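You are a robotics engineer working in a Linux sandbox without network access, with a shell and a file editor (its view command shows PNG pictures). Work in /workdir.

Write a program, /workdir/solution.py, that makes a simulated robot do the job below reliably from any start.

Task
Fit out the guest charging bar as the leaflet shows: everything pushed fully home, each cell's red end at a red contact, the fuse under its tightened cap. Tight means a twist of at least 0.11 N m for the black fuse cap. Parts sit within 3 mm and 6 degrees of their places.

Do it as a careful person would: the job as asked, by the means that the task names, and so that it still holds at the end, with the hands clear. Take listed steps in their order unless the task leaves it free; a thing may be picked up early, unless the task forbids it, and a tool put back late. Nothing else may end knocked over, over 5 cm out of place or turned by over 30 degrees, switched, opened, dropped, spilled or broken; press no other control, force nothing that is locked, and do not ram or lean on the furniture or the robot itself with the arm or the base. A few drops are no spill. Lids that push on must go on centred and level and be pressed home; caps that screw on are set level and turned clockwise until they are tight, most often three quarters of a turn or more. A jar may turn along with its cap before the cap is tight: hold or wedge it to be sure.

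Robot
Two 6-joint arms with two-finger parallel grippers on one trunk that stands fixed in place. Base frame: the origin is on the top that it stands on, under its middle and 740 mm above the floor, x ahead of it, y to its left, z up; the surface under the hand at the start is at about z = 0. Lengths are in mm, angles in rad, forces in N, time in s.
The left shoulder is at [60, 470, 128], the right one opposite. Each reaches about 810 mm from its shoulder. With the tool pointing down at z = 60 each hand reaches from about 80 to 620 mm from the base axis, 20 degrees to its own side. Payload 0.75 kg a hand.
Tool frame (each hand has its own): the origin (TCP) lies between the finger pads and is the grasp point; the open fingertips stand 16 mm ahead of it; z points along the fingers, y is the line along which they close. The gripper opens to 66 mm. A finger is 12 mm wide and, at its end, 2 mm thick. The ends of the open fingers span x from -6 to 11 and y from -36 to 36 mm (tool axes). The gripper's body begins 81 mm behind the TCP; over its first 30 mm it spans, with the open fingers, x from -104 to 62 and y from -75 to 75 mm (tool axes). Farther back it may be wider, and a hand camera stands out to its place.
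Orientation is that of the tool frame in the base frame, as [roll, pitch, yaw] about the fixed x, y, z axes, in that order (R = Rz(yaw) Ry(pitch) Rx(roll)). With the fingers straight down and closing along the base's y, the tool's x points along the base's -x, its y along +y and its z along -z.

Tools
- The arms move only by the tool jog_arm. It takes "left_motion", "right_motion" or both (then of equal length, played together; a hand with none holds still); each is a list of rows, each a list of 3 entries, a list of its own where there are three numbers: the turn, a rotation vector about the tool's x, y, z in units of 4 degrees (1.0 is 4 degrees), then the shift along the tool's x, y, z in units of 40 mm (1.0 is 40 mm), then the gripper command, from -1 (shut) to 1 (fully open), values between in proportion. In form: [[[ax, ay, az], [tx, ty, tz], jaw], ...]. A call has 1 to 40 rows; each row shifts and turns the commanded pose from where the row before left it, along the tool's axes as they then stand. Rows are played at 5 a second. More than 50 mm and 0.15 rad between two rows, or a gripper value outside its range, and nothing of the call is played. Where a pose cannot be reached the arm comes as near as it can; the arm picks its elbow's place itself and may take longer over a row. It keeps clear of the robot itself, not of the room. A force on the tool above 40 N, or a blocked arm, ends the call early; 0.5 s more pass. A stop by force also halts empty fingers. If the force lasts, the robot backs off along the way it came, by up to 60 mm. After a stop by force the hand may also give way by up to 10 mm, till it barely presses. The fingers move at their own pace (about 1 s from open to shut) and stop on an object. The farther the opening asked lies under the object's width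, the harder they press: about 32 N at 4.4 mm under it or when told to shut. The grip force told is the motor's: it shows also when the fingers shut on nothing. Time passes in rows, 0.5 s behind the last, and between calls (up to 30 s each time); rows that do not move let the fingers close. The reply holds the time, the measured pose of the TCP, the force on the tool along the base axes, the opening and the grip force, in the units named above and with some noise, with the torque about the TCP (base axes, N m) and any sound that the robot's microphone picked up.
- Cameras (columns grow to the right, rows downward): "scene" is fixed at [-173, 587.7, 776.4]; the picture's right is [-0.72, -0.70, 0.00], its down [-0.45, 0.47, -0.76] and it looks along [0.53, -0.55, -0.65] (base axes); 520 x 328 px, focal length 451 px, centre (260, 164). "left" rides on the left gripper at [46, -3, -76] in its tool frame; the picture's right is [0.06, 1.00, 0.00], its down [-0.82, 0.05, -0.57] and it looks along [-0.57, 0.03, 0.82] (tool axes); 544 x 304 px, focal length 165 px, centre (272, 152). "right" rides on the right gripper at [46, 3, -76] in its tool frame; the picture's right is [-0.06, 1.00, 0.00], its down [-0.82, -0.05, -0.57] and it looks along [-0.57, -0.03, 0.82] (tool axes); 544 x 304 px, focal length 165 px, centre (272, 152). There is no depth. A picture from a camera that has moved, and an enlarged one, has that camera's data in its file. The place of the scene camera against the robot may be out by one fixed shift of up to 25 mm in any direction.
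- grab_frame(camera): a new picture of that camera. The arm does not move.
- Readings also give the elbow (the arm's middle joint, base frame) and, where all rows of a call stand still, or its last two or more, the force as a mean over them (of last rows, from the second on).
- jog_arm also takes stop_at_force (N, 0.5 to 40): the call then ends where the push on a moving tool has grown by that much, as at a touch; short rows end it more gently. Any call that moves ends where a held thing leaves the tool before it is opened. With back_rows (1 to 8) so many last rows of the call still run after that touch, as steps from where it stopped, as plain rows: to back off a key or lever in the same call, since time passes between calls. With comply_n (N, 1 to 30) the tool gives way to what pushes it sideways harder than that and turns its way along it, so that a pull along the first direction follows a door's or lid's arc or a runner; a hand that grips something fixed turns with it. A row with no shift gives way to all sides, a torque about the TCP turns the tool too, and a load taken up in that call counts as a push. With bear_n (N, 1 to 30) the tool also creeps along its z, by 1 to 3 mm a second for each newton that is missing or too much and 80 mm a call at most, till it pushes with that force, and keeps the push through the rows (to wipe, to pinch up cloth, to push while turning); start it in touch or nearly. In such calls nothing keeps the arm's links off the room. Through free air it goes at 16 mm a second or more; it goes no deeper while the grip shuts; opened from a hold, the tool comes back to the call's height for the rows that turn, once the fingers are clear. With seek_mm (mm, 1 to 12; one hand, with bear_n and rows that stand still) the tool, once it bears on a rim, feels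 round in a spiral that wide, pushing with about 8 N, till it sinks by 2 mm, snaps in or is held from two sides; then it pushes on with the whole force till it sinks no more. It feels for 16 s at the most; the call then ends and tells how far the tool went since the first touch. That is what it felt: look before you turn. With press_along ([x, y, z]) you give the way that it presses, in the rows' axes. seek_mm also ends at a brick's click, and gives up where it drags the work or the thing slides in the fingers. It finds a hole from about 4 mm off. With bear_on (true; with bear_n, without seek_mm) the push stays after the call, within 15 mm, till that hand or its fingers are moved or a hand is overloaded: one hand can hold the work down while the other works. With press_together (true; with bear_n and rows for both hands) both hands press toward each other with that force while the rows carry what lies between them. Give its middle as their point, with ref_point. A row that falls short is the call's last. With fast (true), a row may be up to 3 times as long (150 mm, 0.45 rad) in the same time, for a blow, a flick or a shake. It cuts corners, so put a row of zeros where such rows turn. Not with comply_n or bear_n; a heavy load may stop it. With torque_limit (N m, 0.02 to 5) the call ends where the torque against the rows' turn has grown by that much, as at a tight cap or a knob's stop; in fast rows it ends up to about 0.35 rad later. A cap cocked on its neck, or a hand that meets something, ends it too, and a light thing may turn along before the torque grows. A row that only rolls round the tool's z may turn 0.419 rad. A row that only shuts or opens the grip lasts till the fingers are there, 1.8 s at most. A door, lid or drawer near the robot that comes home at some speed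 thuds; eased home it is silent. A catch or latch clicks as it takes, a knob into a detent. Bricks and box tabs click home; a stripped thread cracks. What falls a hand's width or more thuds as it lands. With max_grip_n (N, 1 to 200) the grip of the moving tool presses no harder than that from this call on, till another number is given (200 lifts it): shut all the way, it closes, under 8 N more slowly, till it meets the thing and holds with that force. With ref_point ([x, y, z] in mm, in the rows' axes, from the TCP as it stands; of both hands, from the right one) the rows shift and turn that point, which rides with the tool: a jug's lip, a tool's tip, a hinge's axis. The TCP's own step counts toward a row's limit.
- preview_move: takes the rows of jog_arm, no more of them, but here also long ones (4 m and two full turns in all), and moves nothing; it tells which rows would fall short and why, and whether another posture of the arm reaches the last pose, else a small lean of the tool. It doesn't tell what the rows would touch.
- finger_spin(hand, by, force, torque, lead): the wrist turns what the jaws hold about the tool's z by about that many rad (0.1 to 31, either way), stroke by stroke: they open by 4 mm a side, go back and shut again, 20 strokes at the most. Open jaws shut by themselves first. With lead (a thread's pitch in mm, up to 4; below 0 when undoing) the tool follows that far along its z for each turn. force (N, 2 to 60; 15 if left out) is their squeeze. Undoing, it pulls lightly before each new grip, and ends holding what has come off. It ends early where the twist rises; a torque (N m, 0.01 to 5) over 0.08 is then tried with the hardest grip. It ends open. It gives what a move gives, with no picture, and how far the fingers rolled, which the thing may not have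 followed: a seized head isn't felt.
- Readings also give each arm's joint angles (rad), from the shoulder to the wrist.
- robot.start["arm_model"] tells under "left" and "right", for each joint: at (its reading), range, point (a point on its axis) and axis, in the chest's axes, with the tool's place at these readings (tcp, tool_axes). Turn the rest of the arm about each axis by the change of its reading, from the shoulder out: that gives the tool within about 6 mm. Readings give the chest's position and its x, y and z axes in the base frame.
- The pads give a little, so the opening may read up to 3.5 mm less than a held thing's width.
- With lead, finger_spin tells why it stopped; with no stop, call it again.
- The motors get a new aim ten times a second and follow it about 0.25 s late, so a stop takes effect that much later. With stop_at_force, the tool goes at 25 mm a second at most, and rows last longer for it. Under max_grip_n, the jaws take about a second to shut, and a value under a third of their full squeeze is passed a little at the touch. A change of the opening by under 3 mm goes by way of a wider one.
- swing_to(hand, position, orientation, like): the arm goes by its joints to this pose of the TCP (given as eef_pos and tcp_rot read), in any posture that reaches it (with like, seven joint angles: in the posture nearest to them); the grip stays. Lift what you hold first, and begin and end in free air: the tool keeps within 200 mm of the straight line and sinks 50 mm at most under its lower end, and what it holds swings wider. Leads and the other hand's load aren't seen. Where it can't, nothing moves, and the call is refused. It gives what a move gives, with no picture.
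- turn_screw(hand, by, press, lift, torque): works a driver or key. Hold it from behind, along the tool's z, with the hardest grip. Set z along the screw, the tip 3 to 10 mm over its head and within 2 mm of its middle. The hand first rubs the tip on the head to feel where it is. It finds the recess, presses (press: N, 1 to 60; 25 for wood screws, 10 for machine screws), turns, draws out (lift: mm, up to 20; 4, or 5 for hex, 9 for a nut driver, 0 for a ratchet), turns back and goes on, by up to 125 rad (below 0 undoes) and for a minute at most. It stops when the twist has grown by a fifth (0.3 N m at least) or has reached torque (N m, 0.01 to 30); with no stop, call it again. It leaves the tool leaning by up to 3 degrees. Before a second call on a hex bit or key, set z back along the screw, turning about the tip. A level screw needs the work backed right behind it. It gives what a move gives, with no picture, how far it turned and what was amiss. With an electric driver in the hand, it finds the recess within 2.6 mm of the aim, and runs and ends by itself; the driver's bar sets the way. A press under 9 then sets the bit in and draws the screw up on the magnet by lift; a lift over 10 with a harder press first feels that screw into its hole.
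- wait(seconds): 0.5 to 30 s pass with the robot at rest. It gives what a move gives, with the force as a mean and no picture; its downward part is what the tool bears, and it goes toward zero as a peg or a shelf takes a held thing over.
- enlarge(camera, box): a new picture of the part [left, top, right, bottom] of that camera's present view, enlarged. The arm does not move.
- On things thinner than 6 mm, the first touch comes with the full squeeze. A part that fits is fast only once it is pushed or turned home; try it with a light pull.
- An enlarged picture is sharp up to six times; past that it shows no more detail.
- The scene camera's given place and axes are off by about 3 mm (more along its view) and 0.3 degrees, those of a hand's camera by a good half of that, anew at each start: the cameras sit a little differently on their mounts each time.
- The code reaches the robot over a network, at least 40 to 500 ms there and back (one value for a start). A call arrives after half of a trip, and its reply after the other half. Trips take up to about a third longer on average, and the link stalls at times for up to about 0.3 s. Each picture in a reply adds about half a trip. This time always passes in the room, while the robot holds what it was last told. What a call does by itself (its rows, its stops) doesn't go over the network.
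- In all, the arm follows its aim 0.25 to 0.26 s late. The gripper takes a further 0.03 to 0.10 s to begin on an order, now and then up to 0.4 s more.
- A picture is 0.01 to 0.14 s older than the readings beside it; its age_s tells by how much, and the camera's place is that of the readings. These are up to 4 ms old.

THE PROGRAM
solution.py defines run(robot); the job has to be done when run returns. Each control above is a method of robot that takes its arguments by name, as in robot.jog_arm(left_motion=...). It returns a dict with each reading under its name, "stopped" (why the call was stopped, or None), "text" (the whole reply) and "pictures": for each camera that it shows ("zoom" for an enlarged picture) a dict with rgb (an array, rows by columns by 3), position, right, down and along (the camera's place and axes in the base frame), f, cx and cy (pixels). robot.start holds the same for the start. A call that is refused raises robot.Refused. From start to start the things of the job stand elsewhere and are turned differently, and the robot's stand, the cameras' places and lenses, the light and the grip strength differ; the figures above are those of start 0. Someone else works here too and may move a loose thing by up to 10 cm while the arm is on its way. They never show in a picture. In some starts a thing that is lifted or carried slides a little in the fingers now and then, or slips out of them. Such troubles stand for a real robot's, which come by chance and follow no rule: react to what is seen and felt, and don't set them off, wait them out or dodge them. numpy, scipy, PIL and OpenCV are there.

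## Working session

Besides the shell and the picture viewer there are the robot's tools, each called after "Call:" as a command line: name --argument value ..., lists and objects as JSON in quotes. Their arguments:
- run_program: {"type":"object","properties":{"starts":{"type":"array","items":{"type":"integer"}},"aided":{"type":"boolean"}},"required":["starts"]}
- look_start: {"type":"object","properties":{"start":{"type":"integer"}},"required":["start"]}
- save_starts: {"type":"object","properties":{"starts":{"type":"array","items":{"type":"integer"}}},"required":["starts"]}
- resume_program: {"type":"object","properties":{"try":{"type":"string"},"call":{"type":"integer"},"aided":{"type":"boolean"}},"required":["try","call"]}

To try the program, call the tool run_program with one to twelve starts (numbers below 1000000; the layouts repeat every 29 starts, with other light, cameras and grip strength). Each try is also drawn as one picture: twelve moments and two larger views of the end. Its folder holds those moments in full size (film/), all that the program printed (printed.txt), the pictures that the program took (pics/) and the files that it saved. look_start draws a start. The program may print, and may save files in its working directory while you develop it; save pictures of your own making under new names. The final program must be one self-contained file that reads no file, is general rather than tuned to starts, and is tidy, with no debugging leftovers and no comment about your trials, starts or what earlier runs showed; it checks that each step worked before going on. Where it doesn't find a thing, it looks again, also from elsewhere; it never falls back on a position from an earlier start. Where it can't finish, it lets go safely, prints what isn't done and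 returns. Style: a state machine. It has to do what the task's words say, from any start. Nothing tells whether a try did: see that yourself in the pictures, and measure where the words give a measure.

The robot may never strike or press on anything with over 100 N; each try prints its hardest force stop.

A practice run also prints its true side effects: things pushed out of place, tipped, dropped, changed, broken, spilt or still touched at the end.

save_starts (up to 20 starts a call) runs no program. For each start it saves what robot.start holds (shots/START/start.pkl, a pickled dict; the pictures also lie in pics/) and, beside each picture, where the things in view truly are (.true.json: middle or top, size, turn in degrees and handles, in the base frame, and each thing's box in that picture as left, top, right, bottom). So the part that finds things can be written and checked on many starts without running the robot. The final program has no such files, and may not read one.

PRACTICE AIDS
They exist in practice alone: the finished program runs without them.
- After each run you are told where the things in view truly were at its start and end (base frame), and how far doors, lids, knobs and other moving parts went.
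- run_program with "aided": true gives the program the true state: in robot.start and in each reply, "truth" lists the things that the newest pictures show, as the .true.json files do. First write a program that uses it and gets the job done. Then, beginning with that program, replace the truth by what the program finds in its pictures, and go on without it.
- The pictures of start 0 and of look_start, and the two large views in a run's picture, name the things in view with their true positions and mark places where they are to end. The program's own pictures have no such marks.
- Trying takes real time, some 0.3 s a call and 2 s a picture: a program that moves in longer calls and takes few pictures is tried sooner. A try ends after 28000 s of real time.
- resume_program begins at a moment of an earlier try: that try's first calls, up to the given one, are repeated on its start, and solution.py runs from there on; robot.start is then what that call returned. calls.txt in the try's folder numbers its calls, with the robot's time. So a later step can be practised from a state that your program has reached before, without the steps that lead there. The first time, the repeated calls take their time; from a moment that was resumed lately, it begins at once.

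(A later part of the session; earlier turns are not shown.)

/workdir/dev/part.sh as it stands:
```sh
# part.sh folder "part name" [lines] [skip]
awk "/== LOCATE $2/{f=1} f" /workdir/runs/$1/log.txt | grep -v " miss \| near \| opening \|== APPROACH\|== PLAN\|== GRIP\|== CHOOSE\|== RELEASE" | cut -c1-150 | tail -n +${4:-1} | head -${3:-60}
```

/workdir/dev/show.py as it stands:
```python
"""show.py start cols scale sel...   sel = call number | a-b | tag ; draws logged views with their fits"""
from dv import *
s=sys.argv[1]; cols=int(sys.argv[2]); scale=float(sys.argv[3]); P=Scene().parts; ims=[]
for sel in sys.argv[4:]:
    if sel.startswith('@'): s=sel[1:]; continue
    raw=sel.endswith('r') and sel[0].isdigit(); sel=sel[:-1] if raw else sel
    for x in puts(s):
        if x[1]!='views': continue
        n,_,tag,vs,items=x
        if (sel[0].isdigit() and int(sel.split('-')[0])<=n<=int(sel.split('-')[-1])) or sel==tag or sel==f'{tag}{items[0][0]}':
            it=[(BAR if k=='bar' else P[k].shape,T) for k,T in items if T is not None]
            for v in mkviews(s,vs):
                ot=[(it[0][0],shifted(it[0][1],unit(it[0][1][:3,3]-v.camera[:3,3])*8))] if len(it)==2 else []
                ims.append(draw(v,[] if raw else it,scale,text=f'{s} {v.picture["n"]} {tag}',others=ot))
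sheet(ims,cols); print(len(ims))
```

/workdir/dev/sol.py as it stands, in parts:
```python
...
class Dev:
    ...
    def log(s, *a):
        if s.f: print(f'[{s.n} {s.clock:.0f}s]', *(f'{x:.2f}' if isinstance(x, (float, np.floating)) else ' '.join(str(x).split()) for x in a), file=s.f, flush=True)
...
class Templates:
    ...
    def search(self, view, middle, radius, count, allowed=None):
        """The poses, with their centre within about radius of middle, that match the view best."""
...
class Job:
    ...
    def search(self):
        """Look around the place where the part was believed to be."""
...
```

View /tmp/m.jpg

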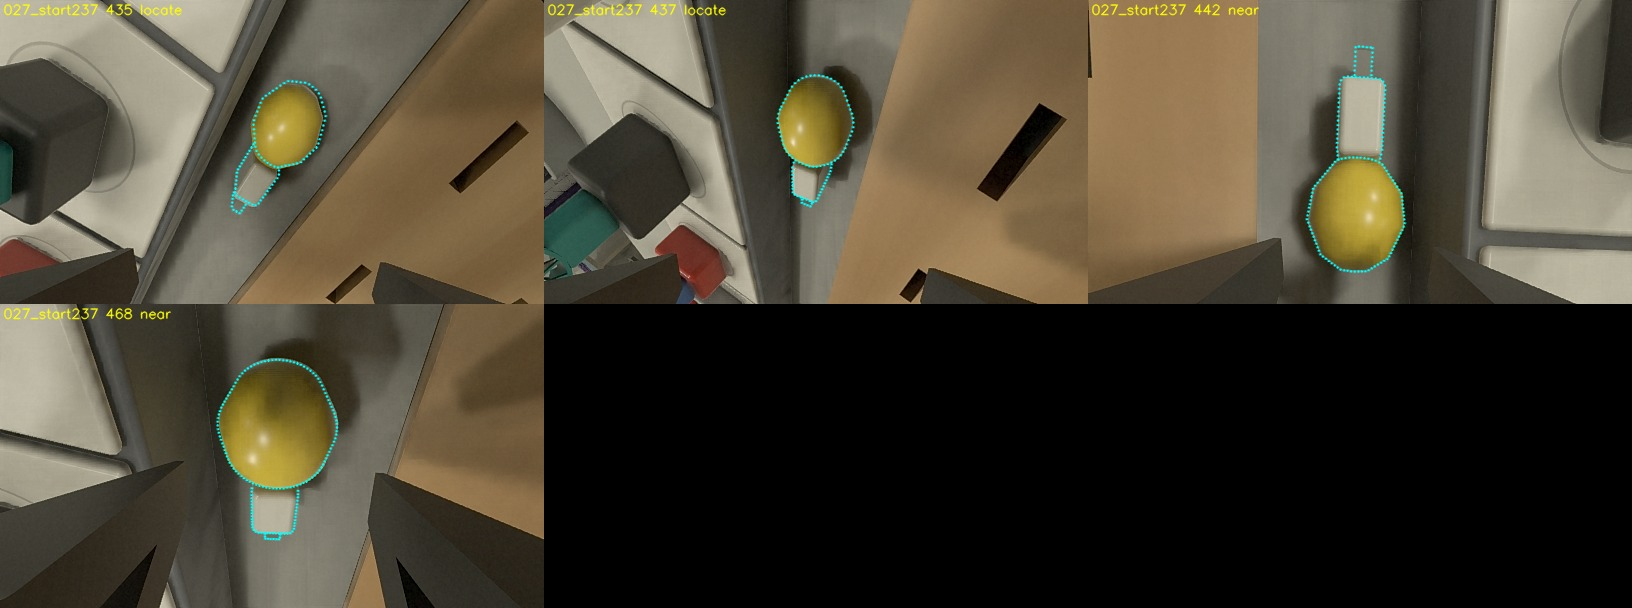

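```bash
cd /workdir/dev; cat dv.py | head -60; cat why.py; sed -n 16,55p src/12_dev.py
```

```text
import os; os.environ['OPENBLAS_NUM_THREADS']='1'
import warnings; warnings.simplefilter("ignore")
import sys,pickle,glob,time,json; sys.path.insert(0,'/workdir/dev')
from sol import *
np.set_printoptions(precision=2,suppress=True,linewidth=200)
def cam_of(p): 
    R=np.array([p['right'],p['down'],p['along']]).T; u,_,vt=np.linalg.svd(R); return pose(p['position'],u@vt)
def tool_of(r,h): return pose(r[h+'_eef_pos'],Rotation.from_euler('xyz',r[h+'_tcp_rot']).as_matrix())
def draw(view,items,scale=1,gamma=0.7,text='',others=(),crop=None):
    im=(255*(view.rgb[...,::-1]/255.)**gamma).astype('uint8'); im=cv2.resize(im,None,fx=scale,fy=scale,interpolation=cv2.INTER_CUBIC)
    for shape,T in items:
        eye=apply(inv(T),view.camera[:3,3]); px=norm(np.clip(eye,shape.low,shape.high)-eye)/view.f
        P=apply(T,shape.outline(eye,max(px*4/scale,0.2)).points); P=P[view.shows(P,others)]
        for u in (view.project(P)[0]+0.5)*scale-0.5: cv2.circle(im,(int(round(u[0]*8)),int(round(u[1]*8))),5,(255,255,0) if shape.solids[0].colour not in('teal','blue','green') else (255,0,255),-1,cv2.LINE_AA,3)
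    if crop is not None:
        c=(view.project(apply(items[0][1],items[0][0].centre))[0]*scale); im=cv2.getRectSubPix(im,(crop,crop),(float(int(c[0]))+.5,float(int(c[1]))+.5))
    cv2.putText(im,text,(3,14),0,0.45,(0,255,255),1,cv2.LINE_AA)
    return im
def sheet(ims,cols=3,out='/tmp/m.jpg'):
    h=max(i.shape[0] for i in ims);w=max(i.shape[1] for i in ims); M=np.zeros((h*((len(ims)+cols-1)//cols),w*cols,3),'uint8')
    for k,i in enumerate(ims): M[k//cols*h:k//cols*h+i.shape[0],k%cols*w:k%cols*w+i.shape[1]]=i
    cv2.imwrite(out,M,[1,92])
def ps(T): return np.r_[T[:3,3],Rotation.from_matrix(T[:3,:3]).as_euler('xyz')/DEG]
def dg(g): return np.r_[g[:3],g[3:]/DEG]
def fit_dims(build,P,free,items,rounds=4,reach=0.8,sig=1.0):
    """items: list of [views, T, prior|None]; bundle-adjust the named dimensions."""
    from scipy.spatial import cKDTree
    P=dict(P)
    for it in range(rounds):
        S=build(**P); pieces=S.solids+S.marks
        dS=[]
        for k in free:
            S2=build(**{**P,k:P[k]+0.01}); dS.append([(b.points-a.points)/0.01 for a,b in zip(pieces,S2.solids+S2.marks)])
        n=len(free); H=np.eye(n)/sig**2; g=np.zeros(n); sup=[]
        for item in items:
            views,T,prior=item[:3]
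            f=fit_shape(views,S,T,[reach*1.5,reach],prior); item[1]=T=f.frame; sup.append(f.support)
            A=np.zeros((6+n,6+n)); b=np.zeros(6+n); A[:6,:6]+=np.eye(6)*1e-3
            if prior is not None: A[:6,:6]+=prior[1]; b[:6]+=prior[1]@gap(prior[0],T)
            for v in views:
                sc=Scan(v,S,T,reach)
                if sc.count<6: continue
                off,m=sc.match(np.zeros(sc.count),sc.reach*0.6); J=np.zeros((sc.count,n)); pull=sc.jacobian[:,:3]@T[:3,:3]
                for o in np.unique(sc.line.owners):
                    r=np.flatnonzero(sc.line.owners==o); V=pieces[o].points
                    d=V[None]-sc.line.points[r][:,None]; t=(d*sc.line.tangents[r][:,None]).sum(-1); e=norm(d-t[...,None]*sc.line.tangents[r][:,None])
                    i=np.argmin(e+1e3*(t>0),1); j=np.argmin(e+1e3*(t<=0),1); a=np.arange(len(r)); w=(-t[a,i]/(t[a,j]-t[a,i]+1e-9))[:,None]
                    for k in range(n): J[r,k]=((dS[k][o][i]*(1-w)+dS[k][o][j]*w)*pull[r]).sum(1)
                R=np.hstack([sc.jacobian,J]); w=m*np.maximum(sc.weights,0.5); A+=R.T@(R*w[:,None]); b+=R.T@(off*w)
            K=A[6:,:6]@np.linalg.inv(A[:6,:6]); H+=A[6:,6:]-K@A[:6,6:]; g+=b[6:]-K@b[:6]
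        d=np.linalg.solve(H,g); sd=np.sqrt(np.diag(np.linalg.inv(H)))
        for k,x in zip(free,d): P[k]+=x
    print(' '.join(f'{k}={P[k]:.2f}({s:.2f})' for k,s in zip(free,sd)),'sup',np.array(sup) if len(sup)<16 else np.percentile(sup,[0,25,50,100]))
    return P
def views_of(d):
    import rec
    out=[]
    for x in rec.load(d):
        if x[0]=='put' and x[2][0]=='view':
            _,tag,pic,cam,white,cov,tool,op,items=x[2]
"""why.py run partindex [call] : why grips fail"""
from t_plan import *
s=sys.argv[1]; k=int(sys.argv[2]); J=job_at(s,int(sys.argv[3])) if sys.argv[3:] else scene_of(s); sc=J.scene; p=sc.parts[k]
for q in sc.parts[:k]: q.frame,q.seated=sc.seat_of(q),True
th=sc.things(p); names={BAR:'bar',BLOCK:'block',LEAFLET:'leaf',TRUNK:'trunk',**{q.shape:q.name[:5] for q in sc.parts}}
def worst(P): return min([(round(float(P[:,2].min()),1),'table')]+[(round(clearance(P+0,[t],30),1) if clearance(P,[t],30)<P[:,2].min() else 99,names.get(t[0],'clut')) for t in th])
print(s,p.name,ps(p.frame),'bar',sc.bar[:2,3],'block',sc.block[:2,3],'leaf',[l[:2,3].round() for l in sc.leaflets],len(p.grips),sorted({g.width for g in p.grips})); R=[]
for g in p.grips:
    T=p.frame@g.tool; sl=np.arccos(-T[2,2])/DEG
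    if sl>75: continue
    rc=min(float(reach_cost(a,T[None],LIFT)[0]) for a in J.rig.arms); op=min(g.width+6,66)
    b=worst(apply(T,np.vstack([BODY_POINTS,BODY_POINTS[::3]-BACK*EZ]))); f=worst(apply(T,both_fingers(FINGER_POINTS,op)))
    R.append((min(b[0]-5,f[0])-(30 if rc==np.inf else 0),f'w{g.width:.0f} t{g.tilt/DEG:.0f} slant {sl:.0f} reach {rc:.1f} body {b} fing {f} toolx {T[:3,0].round(1)}'))
for r in sorted(R)[::-1][:5]: print('  ',r[1])
    def resume(s, J, state):
        if s.old is None: return state
        restore(J, s.old[3]); J.part = J.scene.parts[s.old[2]]; J.part.setbacks = 0; J.surveys = 1
        for a in J.rig.arms: a.reply = s.r.start; a.read = a.read_pose()
        return State.CHOOSE
    def log(s, *a):
        if s.f: print(f'[{s.n} {s.clock:.0f}s]', *(f'{x:.2f}' if isinstance(x, (float, np.floating)) else ' '.join(str(x).split()) for x in a), file=s.f, flush=True)
    def put(s, *a):
        if s.f: pickle.dump(('put', s.n, a), s.p); s.p.flush()
    def world(s):
        sc = s.job.scene
        return dict(bar=sc.bar, block=sc.block, leaflets=sc.leaflets, clutter=[c.points for c in sc.clutter],
                    parts=[(p.frame, p.seated, p.setbacks, p.failures, p.ruled_out) for p in sc.parts],
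                    arms=[{k: getattr(a, k) for k in ('offsets', 'stand', 'mount', 'told_mount', 'white', 'sag', 'commanded', 'read', 'jaw')} for a in s.job.rig.arms])
    def state(s, state):
        p = s.job.part
        s.log('==', state.name, p and p.name, f'cpu {time.process_time():.0f}'); s.put('state', state.name, p and s.job.scene.parts.index(p), s.world())
    def views(s, tag, views, *items):
        if s.f:
            ps_ = s.job.scene.parts
            s.put('views', tag, [(v.picture['n'], v.f, v.centre, v.camera, v.white, [c[1] for c in v.covers]) for v in views],
                  [(ps_.index(p) if isinstance(p, Part) else p, T) for p, T in items])
    def __getattr__(s, name):
        fn = getattr(s.r, name)
        def w(**k):
            r = fn(**k); s.n += 1; s.clock = r.get('clock', s.clock)
            if r.get('truth'): s.truth = r['truth']
            if r.get('heard'): s.log('HEARD', r['heard'])
            if r.get('stopped'): s.log('STOPPED', r['stopped'])
            pickle.dump((name, k, {a: b for a, b in r.items() if a != 'pictures'}), s.p); s.p.flush(); return r
        return w
D = Dev()


def restore(J, W):
    sc = J.scene; sc.bar, sc.block, sc.leaflets = W['bar'], W['block'], W['leaflets']; sc.clutter = [Shape([Solid(p)]) for p in W['clutter']]
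    for p, w in zip(sc.parts, W['parts']): p.frame, p.seated, p.setbacks, p.failures, p.ruled_out = w
    for a, w in zip(J.rig.arms, W['arms']): a.__dict__.update(w)
```

```bash
cd /workdir/dev; bash part.sh 027_start227 yellow 200 | grep -v -E "base |in hand|check (black|white|teal|silver|purple|red|blue|fuse|green)" | cut -c1-160 | head -75
```

```text
[448 908s] == LOCATE yellow night light cpu 102
[452 914s] located [466.8 39.4 12.6 70.7 -75.6 29.6] [0.76 0.76 0.76] 1.00 moved [ 0.6 -1.1 -0.4 8.2 -51.8 2. ]
[452 914s] leg left w 59 tilt -90.00 tool [464.5 19.5 25. 178.1 -16.9 1.8] goal [139. 74.2 11. 70.7 -75.6 -87.7] False
[464 945s] == CARRY yellow night light cpu 109
[465 947s] == SET_DOWN yellow night light cpu 109
[467 956s] slid [-0.6 0.2 1.8 -0.7 -0.3 -0.4] 1.02
[471 965s] == LOCATE yellow night light cpu 111
[475 970s] located [140.1 71.7 11.9 72.2 -74.7 -88.5] [0.73 0.73 0.73] 1.00 moved [ 0.6 -1.2 0.1 1.1 -0.1 0.1]
[475 970s] leg left w 12 tilt 100.00 tool [ 130.2 71. 25.6 -165. 14.3 -13.1] goal [133.9 264.3 11. 72.2 -74.7 -28.2] False
[486 999s] == CARRY yellow night light cpu 115
[487 1001s] == SET_DOWN yellow night light cpu 115
[489 1005s] slid [-0.4 0. 1.5 1. -0.8 -0. ] 1.03
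[493 1014s] == LOCATE yellow night light cpu 116
[497 1018s] located [132. 265.1 13.1 -74. 74.7 150.1] [0.79 0.79 0.79] 1.00 moved [ 0.3 1.4 2.2 1. -0.2 0.1]
[497 1018s] leg left w 28 tilt 50.00 tool [ 101.8 232.9 22.7 -162.1 -34.4 33.3] goal [231.8 145.6 80. 0. 0. -90.1] True
[506 1036s] == CARRY yellow night light cpu 120
[509 1043s] slid [-12.7 0.4 12.7 -0.6 -9. 0.6] 10.66
[509 1043s] offset [ -0.91 -17.25 38.91] [-8.8 -2.2 -0.1]
[509 1043s] room 25.00 leeway 0.40 support 0.38
[509 1043s] == INSERT yellow night light cpu 121
[511 1046s] offset [-1.29 2.71 19.7 ] [ 0.3 -1.5 -0.2]
[515 1053s] STOPPED stopped in row 6 (left hand): the held thing left the tool; the commanded pose is now the measured one
[515 1053s] SETBACK it slipped out of the fingers
[515 1053s] == RECOVER yellow night light cpu 121
[517 1057s] == LOCATE yellow night light cpu 121
[521 1064s] located [270.6 139.7 61.4 57.9 -62.6 -23.3] [0.06 0. 0.29] 1.00 moved [ 39.4 -7.1 -18.3 78.2 -19.9 -63.9]
[521 1064s] leg left w 12 tilt -90.00 tool [ 270.6 133. 74.7 156.3 -14.1 -142.4] goal [131.2 266. 10.1 57.9 -62.6 -7.2] False
[524 1077s] SETBACK it is no longer there
[524 1077s] == RECOVER yellow night light cpu 125
[524 1077s] == LOCATE yellow night light cpu 125
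[528 1081s] located [282.9 137.5 49.1 -64.5 74.5 159.4] [0.1 0.73 0.73] 1.00 moved [ 12.3 -2.1 -12.3 -2.2 -12. 8.8]
[528 1081s] leg left w 12 tilt 100.00 tool [ 278.8 129. 63.1 -165.5 16.3 47.2] goal [134. 264.1 10.4 -64.5 74.5 158.7] False
[539 1105s] == CARRY yellow night light cpu 129
[540 1108s] == SET_DOWN yellow night light cpu 129
[542 1110s] slid [-0.8 0. 1.7 0.4 1.9 -0.2] 1.24
[546 1120s] == LOCATE yellow night light cpu 130
[550 1124s] located [135.5 265.3 12.7 -74.4 74.7 149.3] [0.79 0.79 0.79] 1.00 moved [ 0.6 1.9 2.3 2.4 -1.5 0. ]
[550 1124s] leg left w 28 tilt 50.00 tool [ 105.1 233.4 22.3 -162.1 -34.5 32.8] goal [231.8 145.6 80. 0. 0. -90.1] True
[560 1143s] == CARRY yellow night light cpu 133
[563 1149s] slid [-1.9 0.2 2.1 -0.2 -3.4 0. ] 1.12
[563 1149s] offset [-2. 1.5 37.41] [-0.2 -0.5 -0.5]
[563 1149s] room 25.00 leeway 0.33 support 0.41
[563 1149s] == INSERT yellow night light cpu 134
[565 1152s] offset [-2.69 1.39 19.8 ] [-0. -0.7 -0.5]
[567 1156s] peck [0. 0.] [-0.33 0.33 11.36] [ 0.92 -1.96 9.75] out [-7.4, 2.2, 11.4]
[569 1157s] offset [-0.72 2.31 14.67] [0. 0.2 0.9]
[571 1161s] peck [ 0.19 -0.38] [ 0.1 -0.8 12.05] [ 1.36 -2.61 9.51] out [-0.6, 2.3, 14.9]
[573 1162s] offset [-0.09 0.87 15.3 ] [ 0. -0.3 0.8]
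[577 1169s] peck [0.19 0.57] [ 0.25 -0.43 10.7 ] [ 1.72 -2.76 9.6 ] out [-1.0, 1.5, 15.4]
[579 1170s] offset [-2.63 -1.43 16.25] [-0. -0.1 0.5]
[583 1176s] peck [0. 0.76] [ 1.08 1.44 11.83] [-0.03 -2.67 8.41] out [-2.0, 2.6, 12.7]
[585 1178s] offset [-1.36 1.19 16.47] [-0. 0.9 1.2]
[587 1182s] peck [-0.76 -0.38] [-0.79 -0.03 11.84] [-1.01 -2.86 8.79] out [-2.1, 2.5, 12.7]
[589 1183s] offset [-0.81 2.57 15.38] [ 0.2 -0.2 1.4]
[593 1189s] peck [0.76 0.19] [ 1.04 -0.2 12.23] [ 1.44 -2.41 9.61] out [-4.9, 4.9, 13.3]
[595 1191s] offset [-0.17 1.47 15.19] [0.2 0.1 1.4]
[599 1197s] peck [-0.38 1.14] [-1.18 0.81 10.85] [-1.39 -3.12 8.62] out [-1.0, 0.0, 13.9]
[601 1198s] offset [ 0.4 0.32 16.7 ] [ 0.3 0.2 -0.6]
[605 1204s] peck [-0.38 -1.14] [-0.85 -2.27 12.82] [-0.08 -4.79 9.41] out [-0.1, 1.2, 16.1]
[607 1206s] offset [-1.41 -0.25 13.84] [ 0. -0. -0.]
[611 1212s] peck [0.19 1.33] [-0.06 1.39 11.8 ] [ 1.06 -1.73 9. ] out [-2.0, 4.1, 13.7]
[613 1214s] slid [ 3. 0.3 -4.7 -1.4 9.6 -0.4] 1.36
[613 1214s] offset [-1.57 8.18 18.28] [ 9.9 -1.2 1.2]
[617 1222s] peck [ 0. -1.14] [ 0.49 -1.74 10.3 ] [ 0.16 -3.99 7.85] out [-0.8, -0.3, 11.4]
[619 1223s] offset [-1.54 0.51 16.57] [0.3 0.6 0.5]
[623 1230s] peck [0.95 0.38] [ 1.3 0.17 10.99] [ 2.24 -2.42 8.91] out [-1.3, 2.1, 13.8]
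[625 1231s] offset [-1.13 0.27 16.46] [-0.1 0.2 -0. ]
[629 1237s] peck [-0.95 -0.57] [ 0.02 -0.17 11.45] [-0.34 -2.41 8.63] out [-0.4, 0.5, 14.3]
[631 1239s] offset [-1.38 1.48 14.44] [ 0.3 -0.7 -0.5]
[635 1245s] peck [-0.95 0.57] [-0.36 0.97 10.99] [-0.97 -2.06 8.07] out [0.5, -0.4, 12.5]
[637 1247s] offset [-1.64 1.71 16.41] [0.1 0. 0.2]
[639 1250s] peck [ 1.14 -0.76] [ 1.12 -1.17 11.58] [ 2.79 -3.87 9.05] out [-2.0, 2.4, 13.9]
[639 1250s] SETBACK it does not go in
[639 1250s] == RECOVER yellow night light cpu 139
[640 1252s] == SET_DOWN yellow night light cpu 139
```

```bash
cd /workdir/dev; bash part.sh 027_start226 white 200 | grep -v -E "check (black|teal|silver|purple|red|blue|fuse|green)" | cut -c1-160 | awk 'NR<22 || /peck|leg|SETB/' | head -50; python3 show.py 027_start227 3 1.0 563 565 579 613 625 509
```

```text
[360 717s] == LOCATE white USB charger cpu 90
[364 724s] located [281.5 222.9 13. -90. -0. 69.1] [0.67 0.67 0.67] 1.00 moved [-0. 0.4 -0. 0. 0. -0.2]
[364 724s] leg left w 38 tilt 70.00 tool [ 255.3 232.8 21.5 -180. -20. -20.9] goal [229.6 144.6 40. 0. 0. -89.8] True
[374 742s] == CARRY white USB charger cpu 94
[377 753s] slid [ 1.9 0.4 2.9 -0.1 3.7 -1. ] 1.03
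[377 753s] in hand [ 1.6 0.2 1.3 -1.2 0. -0.6] 0.54 182.82
[377 753s] base [2.12 2.85 0.43] total [2.1 2.8 0.4 0.2 0.5 0. ] 0.87 247.20
[377 753s] offset [-2.36 2.88 45.3 ] [ 0.6 -0.2 2.2]
[377 753s] room 15.08 leeway 0.31 support 0.54
[377 753s] == INSERT white USB charger cpu 95
[379 756s] in hand [-0.3 0.1 0.1 -0.7 0. -0.1] 0.62 148.68
[379 756s] base [ 0.3 0.04 -0.06] total [ 2.4 2.9 0.4 0.4 -0.1 0.3] 0.72 431.20
[379 756s] offset [-0.38 7.74 20.73] [1.4 0.7 1.3]
[383 762s] peck [0. 0.] [ 0.19 -1.1 22.14] [ 0.96 -2.35 18.4 ] out [-2.4, 1.9, 17.1]
[385 764s] in hand [ 0.1 -0. -0. -0.5 0. -0.3] 0.57 158.52
[385 764s] base [-0.18 -0.26 0.13] total [ 2.2 2.6 0.5 0.4 -0.1 0.3] 0.74 405.60
[385 764s] offset [ 0.34 0.33 26.31] [-0.1 0. 0.5]
[388 769s] peck [-0.65 0.33] [-0.21 0.34 20.7 ] [ 0.65 -1.86 18.27] out [-1.8, 3.6, 17.4]
[390 770s] slid [ 0.1 0. 0.1 -0.3 0.4 -0.2] 1.00
[390 770s] in hand [ 0. 0. 0.2 -0.4 0.1 -0.2] 0.54 162.10
[390 770s] base [ 0.27 0.21 -0.27] total [ 2.5 2.8 0.2 0.4 -0.1 0.4] 0.74 420.80
[392 775s] peck [1.95 0.33] [ 2.36 0.22 21.28] [ 1.8 -0.25 16.18] out [-1.2, 0.7, 12.4]
[393 776s] peck [1.95 0.33] [ 2.36 0.22 21.28] [ 2.19 -0.28 16.04] out [-5.5, 2.3, 16.4]
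[398 783s] peck [-2.27 0. ] [-2.06 -0.11 21.43] [-1.19 -3.16 18.35] out [-1.5, 6.4, 17.2]
[403 791s] peck [0. 1.3] [-0.36 1.41 21.25] [-0.22 -0.39 14.95] IN [-3.1, 5.5, 11.0]
[408 799s] peck [-2.92 -0.65] [-2.9 -0.8 19.48] [-1.95 -2.97 18.27] out [-0.6, -0.9, 14.9]
[413 805s] peck [3.58 0. ] [ 3.89 0.41 21.13] [ 5. -2.31 18.52] out [-2.7, 4.8, 17.7]
[418 812s] peck [-2.92 1.62] [-3.07 1.18 20.83] [-2.41 -1.55 18.3 ] out [-1.8, 1.5, 16.6]
[424 820s] peck [1.95 2.28] [ 1.87 2.33 21.78] [ 2.95 1.43 18.25] out [-2.0, 5.0, 15.3]
[430 828s] peck [-5.2 -0.32] [-5.5 -0.37 21.75] [-4.27 -2.25 18.02] out [-2.7, 1.7, 15.6]
[434 834s] peck [ 2.6 -1.62] [ 2.35 -1.57 21.99] [ 3.2 -2.41 18.17] out [-4.5, 3.2, 17.4]
[440 842s] peck [-0.97 2.6 ] [-0.32 2.08 22.58] [-0.33 0.03 18.1 ] out [-0.8, 0.2, 14.5]
[445 850s] peck [5.2 0.65] [ 5.02 0.64 21.67] [ 6.28 -1.04 17.76] out [-0.3, 1.4, 14.6]
[450 858s] peck [-4.22 1.95] [-4.04 1.69 21.47] [-4.18 -0.91 18.04] out [1.0, 10.1, 15.9]
[450 858s] SETBACK it does not go in
[461 881s] leg left w 38 tilt -40.00 tool [105. 171. 21.5 180. 50. 176.4] goal [229.6 144.6 40. 0. 0. 90.2] True
[480 922s] peck [0. 0.] [ 1.03 -0.74 21.59] [ 0.4 -0.54 11.2 ] IN [1.7, 1.0, 7.6]
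[491 939s] leg left w 28 tilt -60.00 tool [473.9 90.7 36.8 179.5 -9.4 -0.1] goal [125.1 170. 14. 90. 0. -90. ] False
[513 986s] leg left w 28 tilt -40.00 tool [ 102.6 168.5 22.5 180. 50. -179.8] goal [230.1 -31.4 68. 0. 0. 90.2] True
[532 1030s] peck [0. 0.] [ 0.06 0.14 18.08] [ 0.63 -2.29 14.92] out [-1.5, -6.4, 12.5]
[537 1037s] peck [-0.75 0. ] [-1.15 0.15 18.19] [ 0.16 -1.39 14.5 ] out [-0.4, 1.9, 9.3]
[543 1045s] peck [1. 0.25] [ 1.35 -0.37 18.36] [ 2.02 -1.24 14.61] out [-0.7, -4.7, 12.3]
[549 1053s] peck [0.25 0.75] [-0.07 2.08 16.39] [ 1.93 -0.89 14.78] out [-1.2, -5.6, 12.8]
[555 1060s] peck [-1.5 -0.5] [-1.58 -1.65 18.44] [-0.1 -2. 14.58] out [-2.2, -4.8, 12.8]
[561 1068s] peck [-1.75 0.75] [-1.75 1.05 19.18] [ 0.01 -1.43 14.79] out [-1.4, -3.3, 10.5]
[567 1076s] peck [1.75 0.75] [ 1.86 1.37 19.73] [ 1.92 1.85 10.12] IN [-1.2, -2.1, 6.8]
[578 1092s] leg left w 12 tilt 20.00 tool [415.4 34.2 48.4 180. 20. 89.9] goal [229.8 56.6 80. 0. 0. 90.2] True
[596 1124s] peck [0. 0.] [-0.46 -0.02 11.48] [-0.02 -0.38 4.3 ] IN [1.5, -0.4, 9.6]
[608 1147s] leg right w 59 tilt 48.01 tool [ 296.5 -120. 22.9 -174.7 2.5 -177. ] goal [ 135.8 -89.9 8.2 81. 0.8 -119.3] False
[630 1195s] leg left w 20 tilt -70.00 tool [ 131.7 -88.7 21.1 -180. 4.8 152.2] goal [137.9 170. 5.3 74.8 -0. -90. ] False
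6
```

View /tmp/m.jpg

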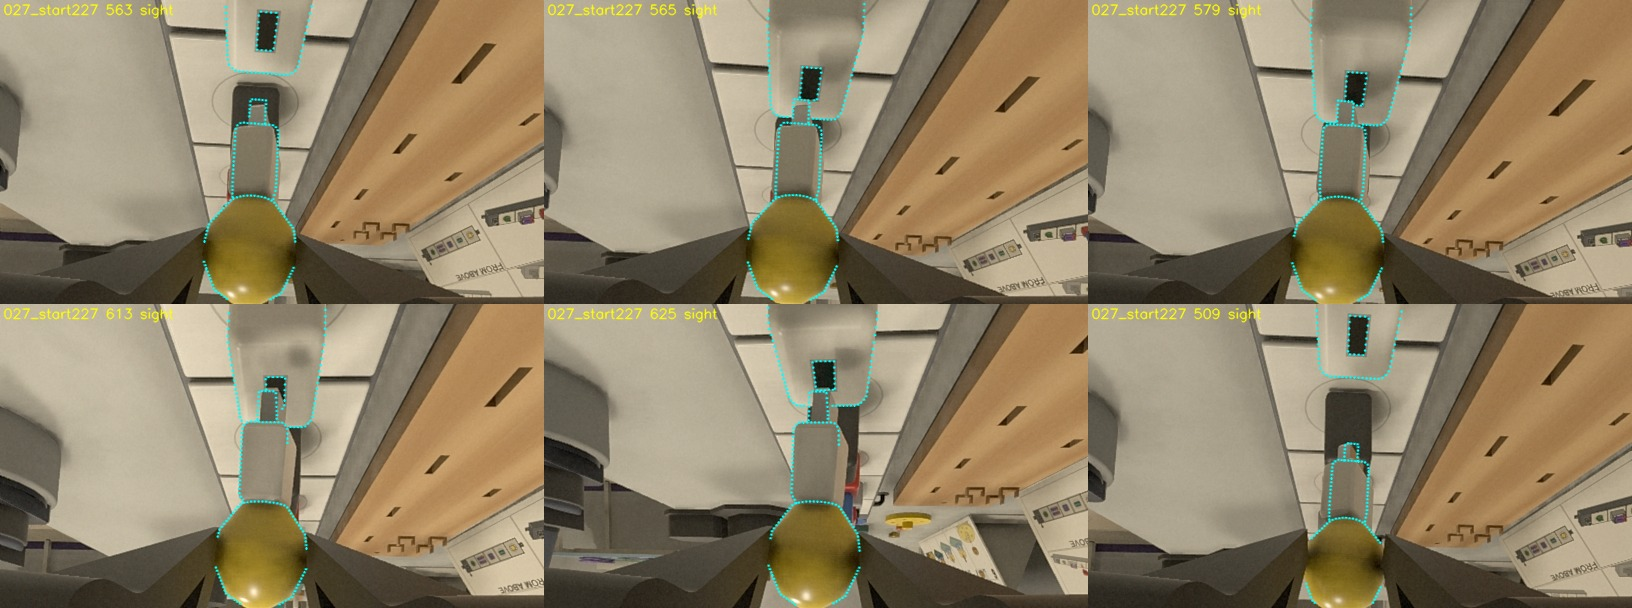

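```bash
cd /workdir/dev; cat > st_grip.py <<'E'
"""st_grip.py RUNS : per part and grip width, pecks per seating leg and the outcome"""
import sys,glob,re,collections
R=collections.defaultdict(list)
for run in sys.argv[1:]:
  for f in sorted(glob.glob(f'../runs/{run}_start*/log.txt')):
    cur=None
    for l in open(f):
        m=re.search(r'== (\w+) (.*) cpu',l)
        if m:
            part=m[2]
            if m[1]=='CHOOSE' and cur: cur=None
        m=re.search(r'leg (\w+) w (\S+) tilt (\S+).*(True|False)$',l)
        if m and m[4]=='True': cur=[round(float(m[3])),0,'']; R[part,m[2]].append(cur); last=None
        m=re.search(r'peck (\[.*?\]) (\[.*?\])',l)
        if m and cur and m[2]!=last: cur[1]+=1; last=m[2]
        if 'SETBACK' in l and cur: cur[2]={'met':'M','close':'C','go in':'X','slipped':'S','home':'H','longer':'L','askew':'A','slid off':'O'}.get(next((k for k in('met','close','go in','slipped','home','longer','askew','slid off') if k in l),''),'?'); cur=None
for k,v in sorted(R.items()):
    by=collections.defaultdict(list)
    for t,n,o in v: by[t].append(f'{n}{o}')
    print(k,len(v),'|',' | '.join(f"t{t}: "+(f"{x.count('1')}x1 " if '1' in x else '')+' '.join(a for a in x if a!='1') for t,x in sorted(by.items())))
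E
python3 st_grip.py 021 022 023 024 025 027
```

```text
('black USB charger', '26') 9 | t-30: 2H 1H 1H 1H | t0: 5x1 
('black USB charger', '38') 56 | t-60: 3x1  | t-50: 6x1 0? 2 | t-40: 8x1 6 2 4 2 | t-20: 1x1  | t-10: 3x1  | t0: 15x1 0 0 0 0 | t10: 8x1 0? | t20: 1x1 
('blue flat-pin charger', '28') 59 | t-40: 1x1 7 2 | t0: 3 | t10: 28x1 2 | t20: 14x1 2 | t30: 2x1  | t50: 2x1 12 5 4 2 | t70: 2x1 2
('fuse', '6.30') 62 | t-20: 1x1  | t-10: 2x1  | t0: 39x1 3 2 4H 2 2 2 1H 2 3 2 2 4 2 2 3 2 3 3 | t10: 1x1 2
('fuse cap', '24') 61 | t0: 33x1 2 2 2 6 3 5 0L 2 2 3 5 7 2 3 2 2 2 3 5 6 6 2 4 7 2 2 2 3
('green blanking plug', '26') 18 | t-60: 1x1 7 | t-50: 2x1 0M 0M 2 0M | t-40: 3x1  | t30: 3x1  | t60: 2x1  | t70: 0M 2
('green blanking plug', '5') 46 | t-20: 1x1  | t-10: 3x1  | t0: 38x1  | t10: 4x1 
('purple cell', '14.40') 123 | t-90: 3x1  | t90: 114x1 0C 0M 0M 0? 0S | t105: 1x1 
('red travel adaptor', '36') 3 | t10: 2x1 3
('red travel adaptor', '38') 57 | t-40: 1x1  | t0: 49x1 0M 2 | t10: 5x1 
('silver battery charger', '50') 59 | t0: 46x1 0S 0S 3 5 2 2 5 | t10: 6x1 
('silver battery charger', '62') 2 | t0: 2x1 
('teal mini fan', '12') 62 | t20: 47x1 2 2 2 0M 5 3 2 2 2 2 0M 1H 0 4 | t30: 1x1 
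('white USB charger', '38') 62 | t-60: 13x1 0C | t-50: 3x1  | t-40: 12x1 0L 3 5 | t-30: 1x1  | t0: 12x1  | t10: 9x1  | t60: 1x1  | t70: 6x1 14X
('yellow night light', '12') 4 | t80: 1x1 9 14X 2
('yellow night light', '20') 6 | t60: 6x1 
('yellow night light', '28') 69 | t-60: 5 0M | t20: 29x1 0 2 6H 0H 14X 0 2 2 | t30: 6x1 11H | t40: 2x1  | t50: 1x1 3 7 3H 0S 14X | t60: 0M 0M 0M 0M 0M 0M 0M 0M 0M 2 2 0M 0M | t70: 3 | t80: 1x1 
```

```bash
cd /workdir/dev; sed -n 60,90p dv.py; cat t_slid.py; grep -n "def stiffness" -A14 src/*.py; grep -n "def best_fit" -A22 src/*.py; grep -n "def job_at" -A10 t_plan.py; grep -n "def evidence" -A5 src/*.py
```

```text
            _,tag,pic,cam,white,cov,tool,op,items=x[2]
            v=View(pic,cam,white,list(zip((FINGER,FINGER_MIRRORED),cov))); v.tag,v.n,v.tool,v.op,v.items=tag,x[1],tool,op,items; out.append(v)
    return out
def survey_of(s):
    d=sorted(glob.glob(f'/workdir/runs/*_start{s}/survey.pkl'))[-1]; D=pickle.load(open(d,'rb')); out=[]
    for tag,side,tool,pic,op in D['views']:
        _,_,mount,white=D['arms'][side]; v=View(pic,tool@mount,white,fingers(inv(mount),op)); v.tag=tag; v.side=side; out.append(v)
    return D,out
def truth_of(s):
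    out={}
    for c in ('scene','left','right'):
        for t in json.load(open(f'/workdir/shots/{s%29}/pics/000_{c}.true.json'))['things']: out[(t['name'],round(t['centre'][0]/10))]=t
    return list(out.values())
TN={'fuse':'ceramic fuse','fuse cap':'black fuse cap'}
def rundir(s): return sorted(glob.glob(f'/workdir/runs/*_start{s}'))[-1] if '_' not in str(s) else '/workdir/runs/'+s
@functools.cache
def picfiles(s):
    import rec
    L=[x for x in rec.load(rundir(s)) if x[0]!='put']
    return dict(zip([k for k,x in enumerate(L) if x[0]=='enlarge'][::-1],sorted(glob.glob(rundir(s)+'/pics/*_zoom.png'),key=lambda f:-int(os.path.basename(f).split('_')[0]))))
@functools.cache
def puts(s):
    import rec
    return [(x[1],)+x[2] for x in rec.load(rundir(s)) if x[0]=='put']
def mkviews(s,vs):
    out=[]
    for n,f,c,cam,white,cov in vs:
        rgb=cv2.imread(picfiles(s)[n])[...,::-1].copy()
        out.append(View(dict(rgb=rgb,f=f,cx=c[0]+.5,cy=c[1]+.5,n=n),cam,white,list(zip((FINGER,FINGER_MIRRORED),cov))))
    return out
class Fake: Refused=KeyError
from dv import *
def replay(s,a,b,side='left'):
    J=job_at(s,a); arm=J.rig.arms[side=='right']; part=J.part; h=None
    for x in puts(s):
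        if x[1]=='views' and x[2]=='sight' and a<=x[0]<=b:
            v=mkviews(s,x[3])[0]; T=x[4][0][1]; base=x[4][1][1]; tool=v.camera@inv(arm.mount)
            arm.read=forward(arm.shoulder,arm.joints_for(tool))
            if h is None:
                h=Hold(arm,part,part.grips[0]); h.inside=inv(tool)@T
            before=h.inside; t=time.time()
            h.sight(v,J.scene.things(part,part.host,BAR,TRUNK)+[(J.scene.base_of(part)[0],base)])
            print(x[0],'change',dg(gap(h.inside,before)).round(1),'vs log',dg(gap(h.inside,inv(tool)@T)).round(1),round(h.support,2),round(time.time()-t,1))
for s,a,b in (('023_start37',468,523),('023_start41',485,513)): print(s); replay(s,a,b)
src/30_vision.py:167:def stiffness(shift, angle, axes=np.eye(3), lever=(0, 0, 0)):
src/30_vision.py-168-    """The information of a pose known to these spreads along and about the given axes, at the end of a lever."""
src/30_vision.py-169-    spreads = np.r_[np.broadcast_to(shift, 3), np.broadcast_to(angle, 3)]
src/30_vision.py-170-    both = np.kron(np.eye(2), axes)
src/30_vision.py-171-    both[3:, :3] = np.cross(lever, axes.T).T
src/30_vision.py-172-    return both @ np.diag(1 / spreads ** 2) @ both.T
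src/30_vision.py-173-
src/30_vision.py-174-
src/30_vision.py-175-def fit_shape(views, shape, frame, reaches, prior=None, others=(), slack=0.0):
src/30_vision.py-176-    """Move a shape until its edges lie on the pictures' edges, searching as far as each reach in turn.
src/30_vision.py-177-
src/30_vision.py-178-    The prior is (pose, information). All views but the last may be off by about the slack."""
src/30_vision.py-179-    anchor, hold = prior if prior is not None else (frame, stiffness(100.0, 3.0))
src/30_vision.py-180-    size = 6 + 3 * (len(views) - 1)
src/30_vision.py-181-    result, slips, tether = Fit(frame), np.zeros((len(views), 3)), 1 / max(slack, 1e-3) ** 2
src/30_vision.py:219:def best_fit(views, shape, guesses, spread, prior=None, others=(), slack=0.0, tries=6):
src/30_vision.py-220-    """The best of several fits: from each guess, and from poses scattered about them and the best so far."""
src/30_vision.py-221-    scatter = np.random.default_rng(0).normal(size=(tries, 6)) * spread * np.repeat([0.4, 0.4 / shape.radius], 3)
src/30_vision.py-222-    wide, narrow = (narrowing(reach, views, guesses[0]) for reach in (spread, 0.4 * spread))
src/30_vision.py-223-
src/30_vision.py-224-    def worth(fit):
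src/30_vision.py-225-        if prior is None:
src/30_vision.py-226-            return fit.evidence
src/30_vision.py-227-        off = gap(fit.frame, prior[0])
src/30_vision.py-228-        return fit.evidence - 0.002 * fit.length ** 0.5 * (off @ prior[1] @ off)
src/30_vision.py-229-
src/30_vision.py-230-    fits = [fit_shape(views, shape, guess, reaches, prior, others, slack) for guess in guesses for reaches in (wide, narrow)]
src/30_vision.py-231-    for k, step in enumerate(scatter):
src/30_vision.py-232-        start = guesses[0] if k % 3 == 2 else max(fits, key=worth).frame
src/30_vision.py-233-        fits.append(fit_shape(views, shape, nudged(start, step), narrow, prior, others, slack))
src/30_vision.py-234-    return max(fits, key=worth)
src/30_vision.py-235-
src/30_vision.py-236-
src/30_vision.py:163:    def evidence(self):
src/30_vision.py-164-        return (self.support * self.belief - 0.15) * self.length ** 0.5
src/30_vision.py-165-
src/30_vision.py-166-
src/30_vision.py-167-def stiffness(shift, angle, axes=np.eye(3), lever=(0, 0, 0)):
src/30_vision.py-168-    """The information of a pose known to these spreads along and about the given axes, at the end of a lever."""
```

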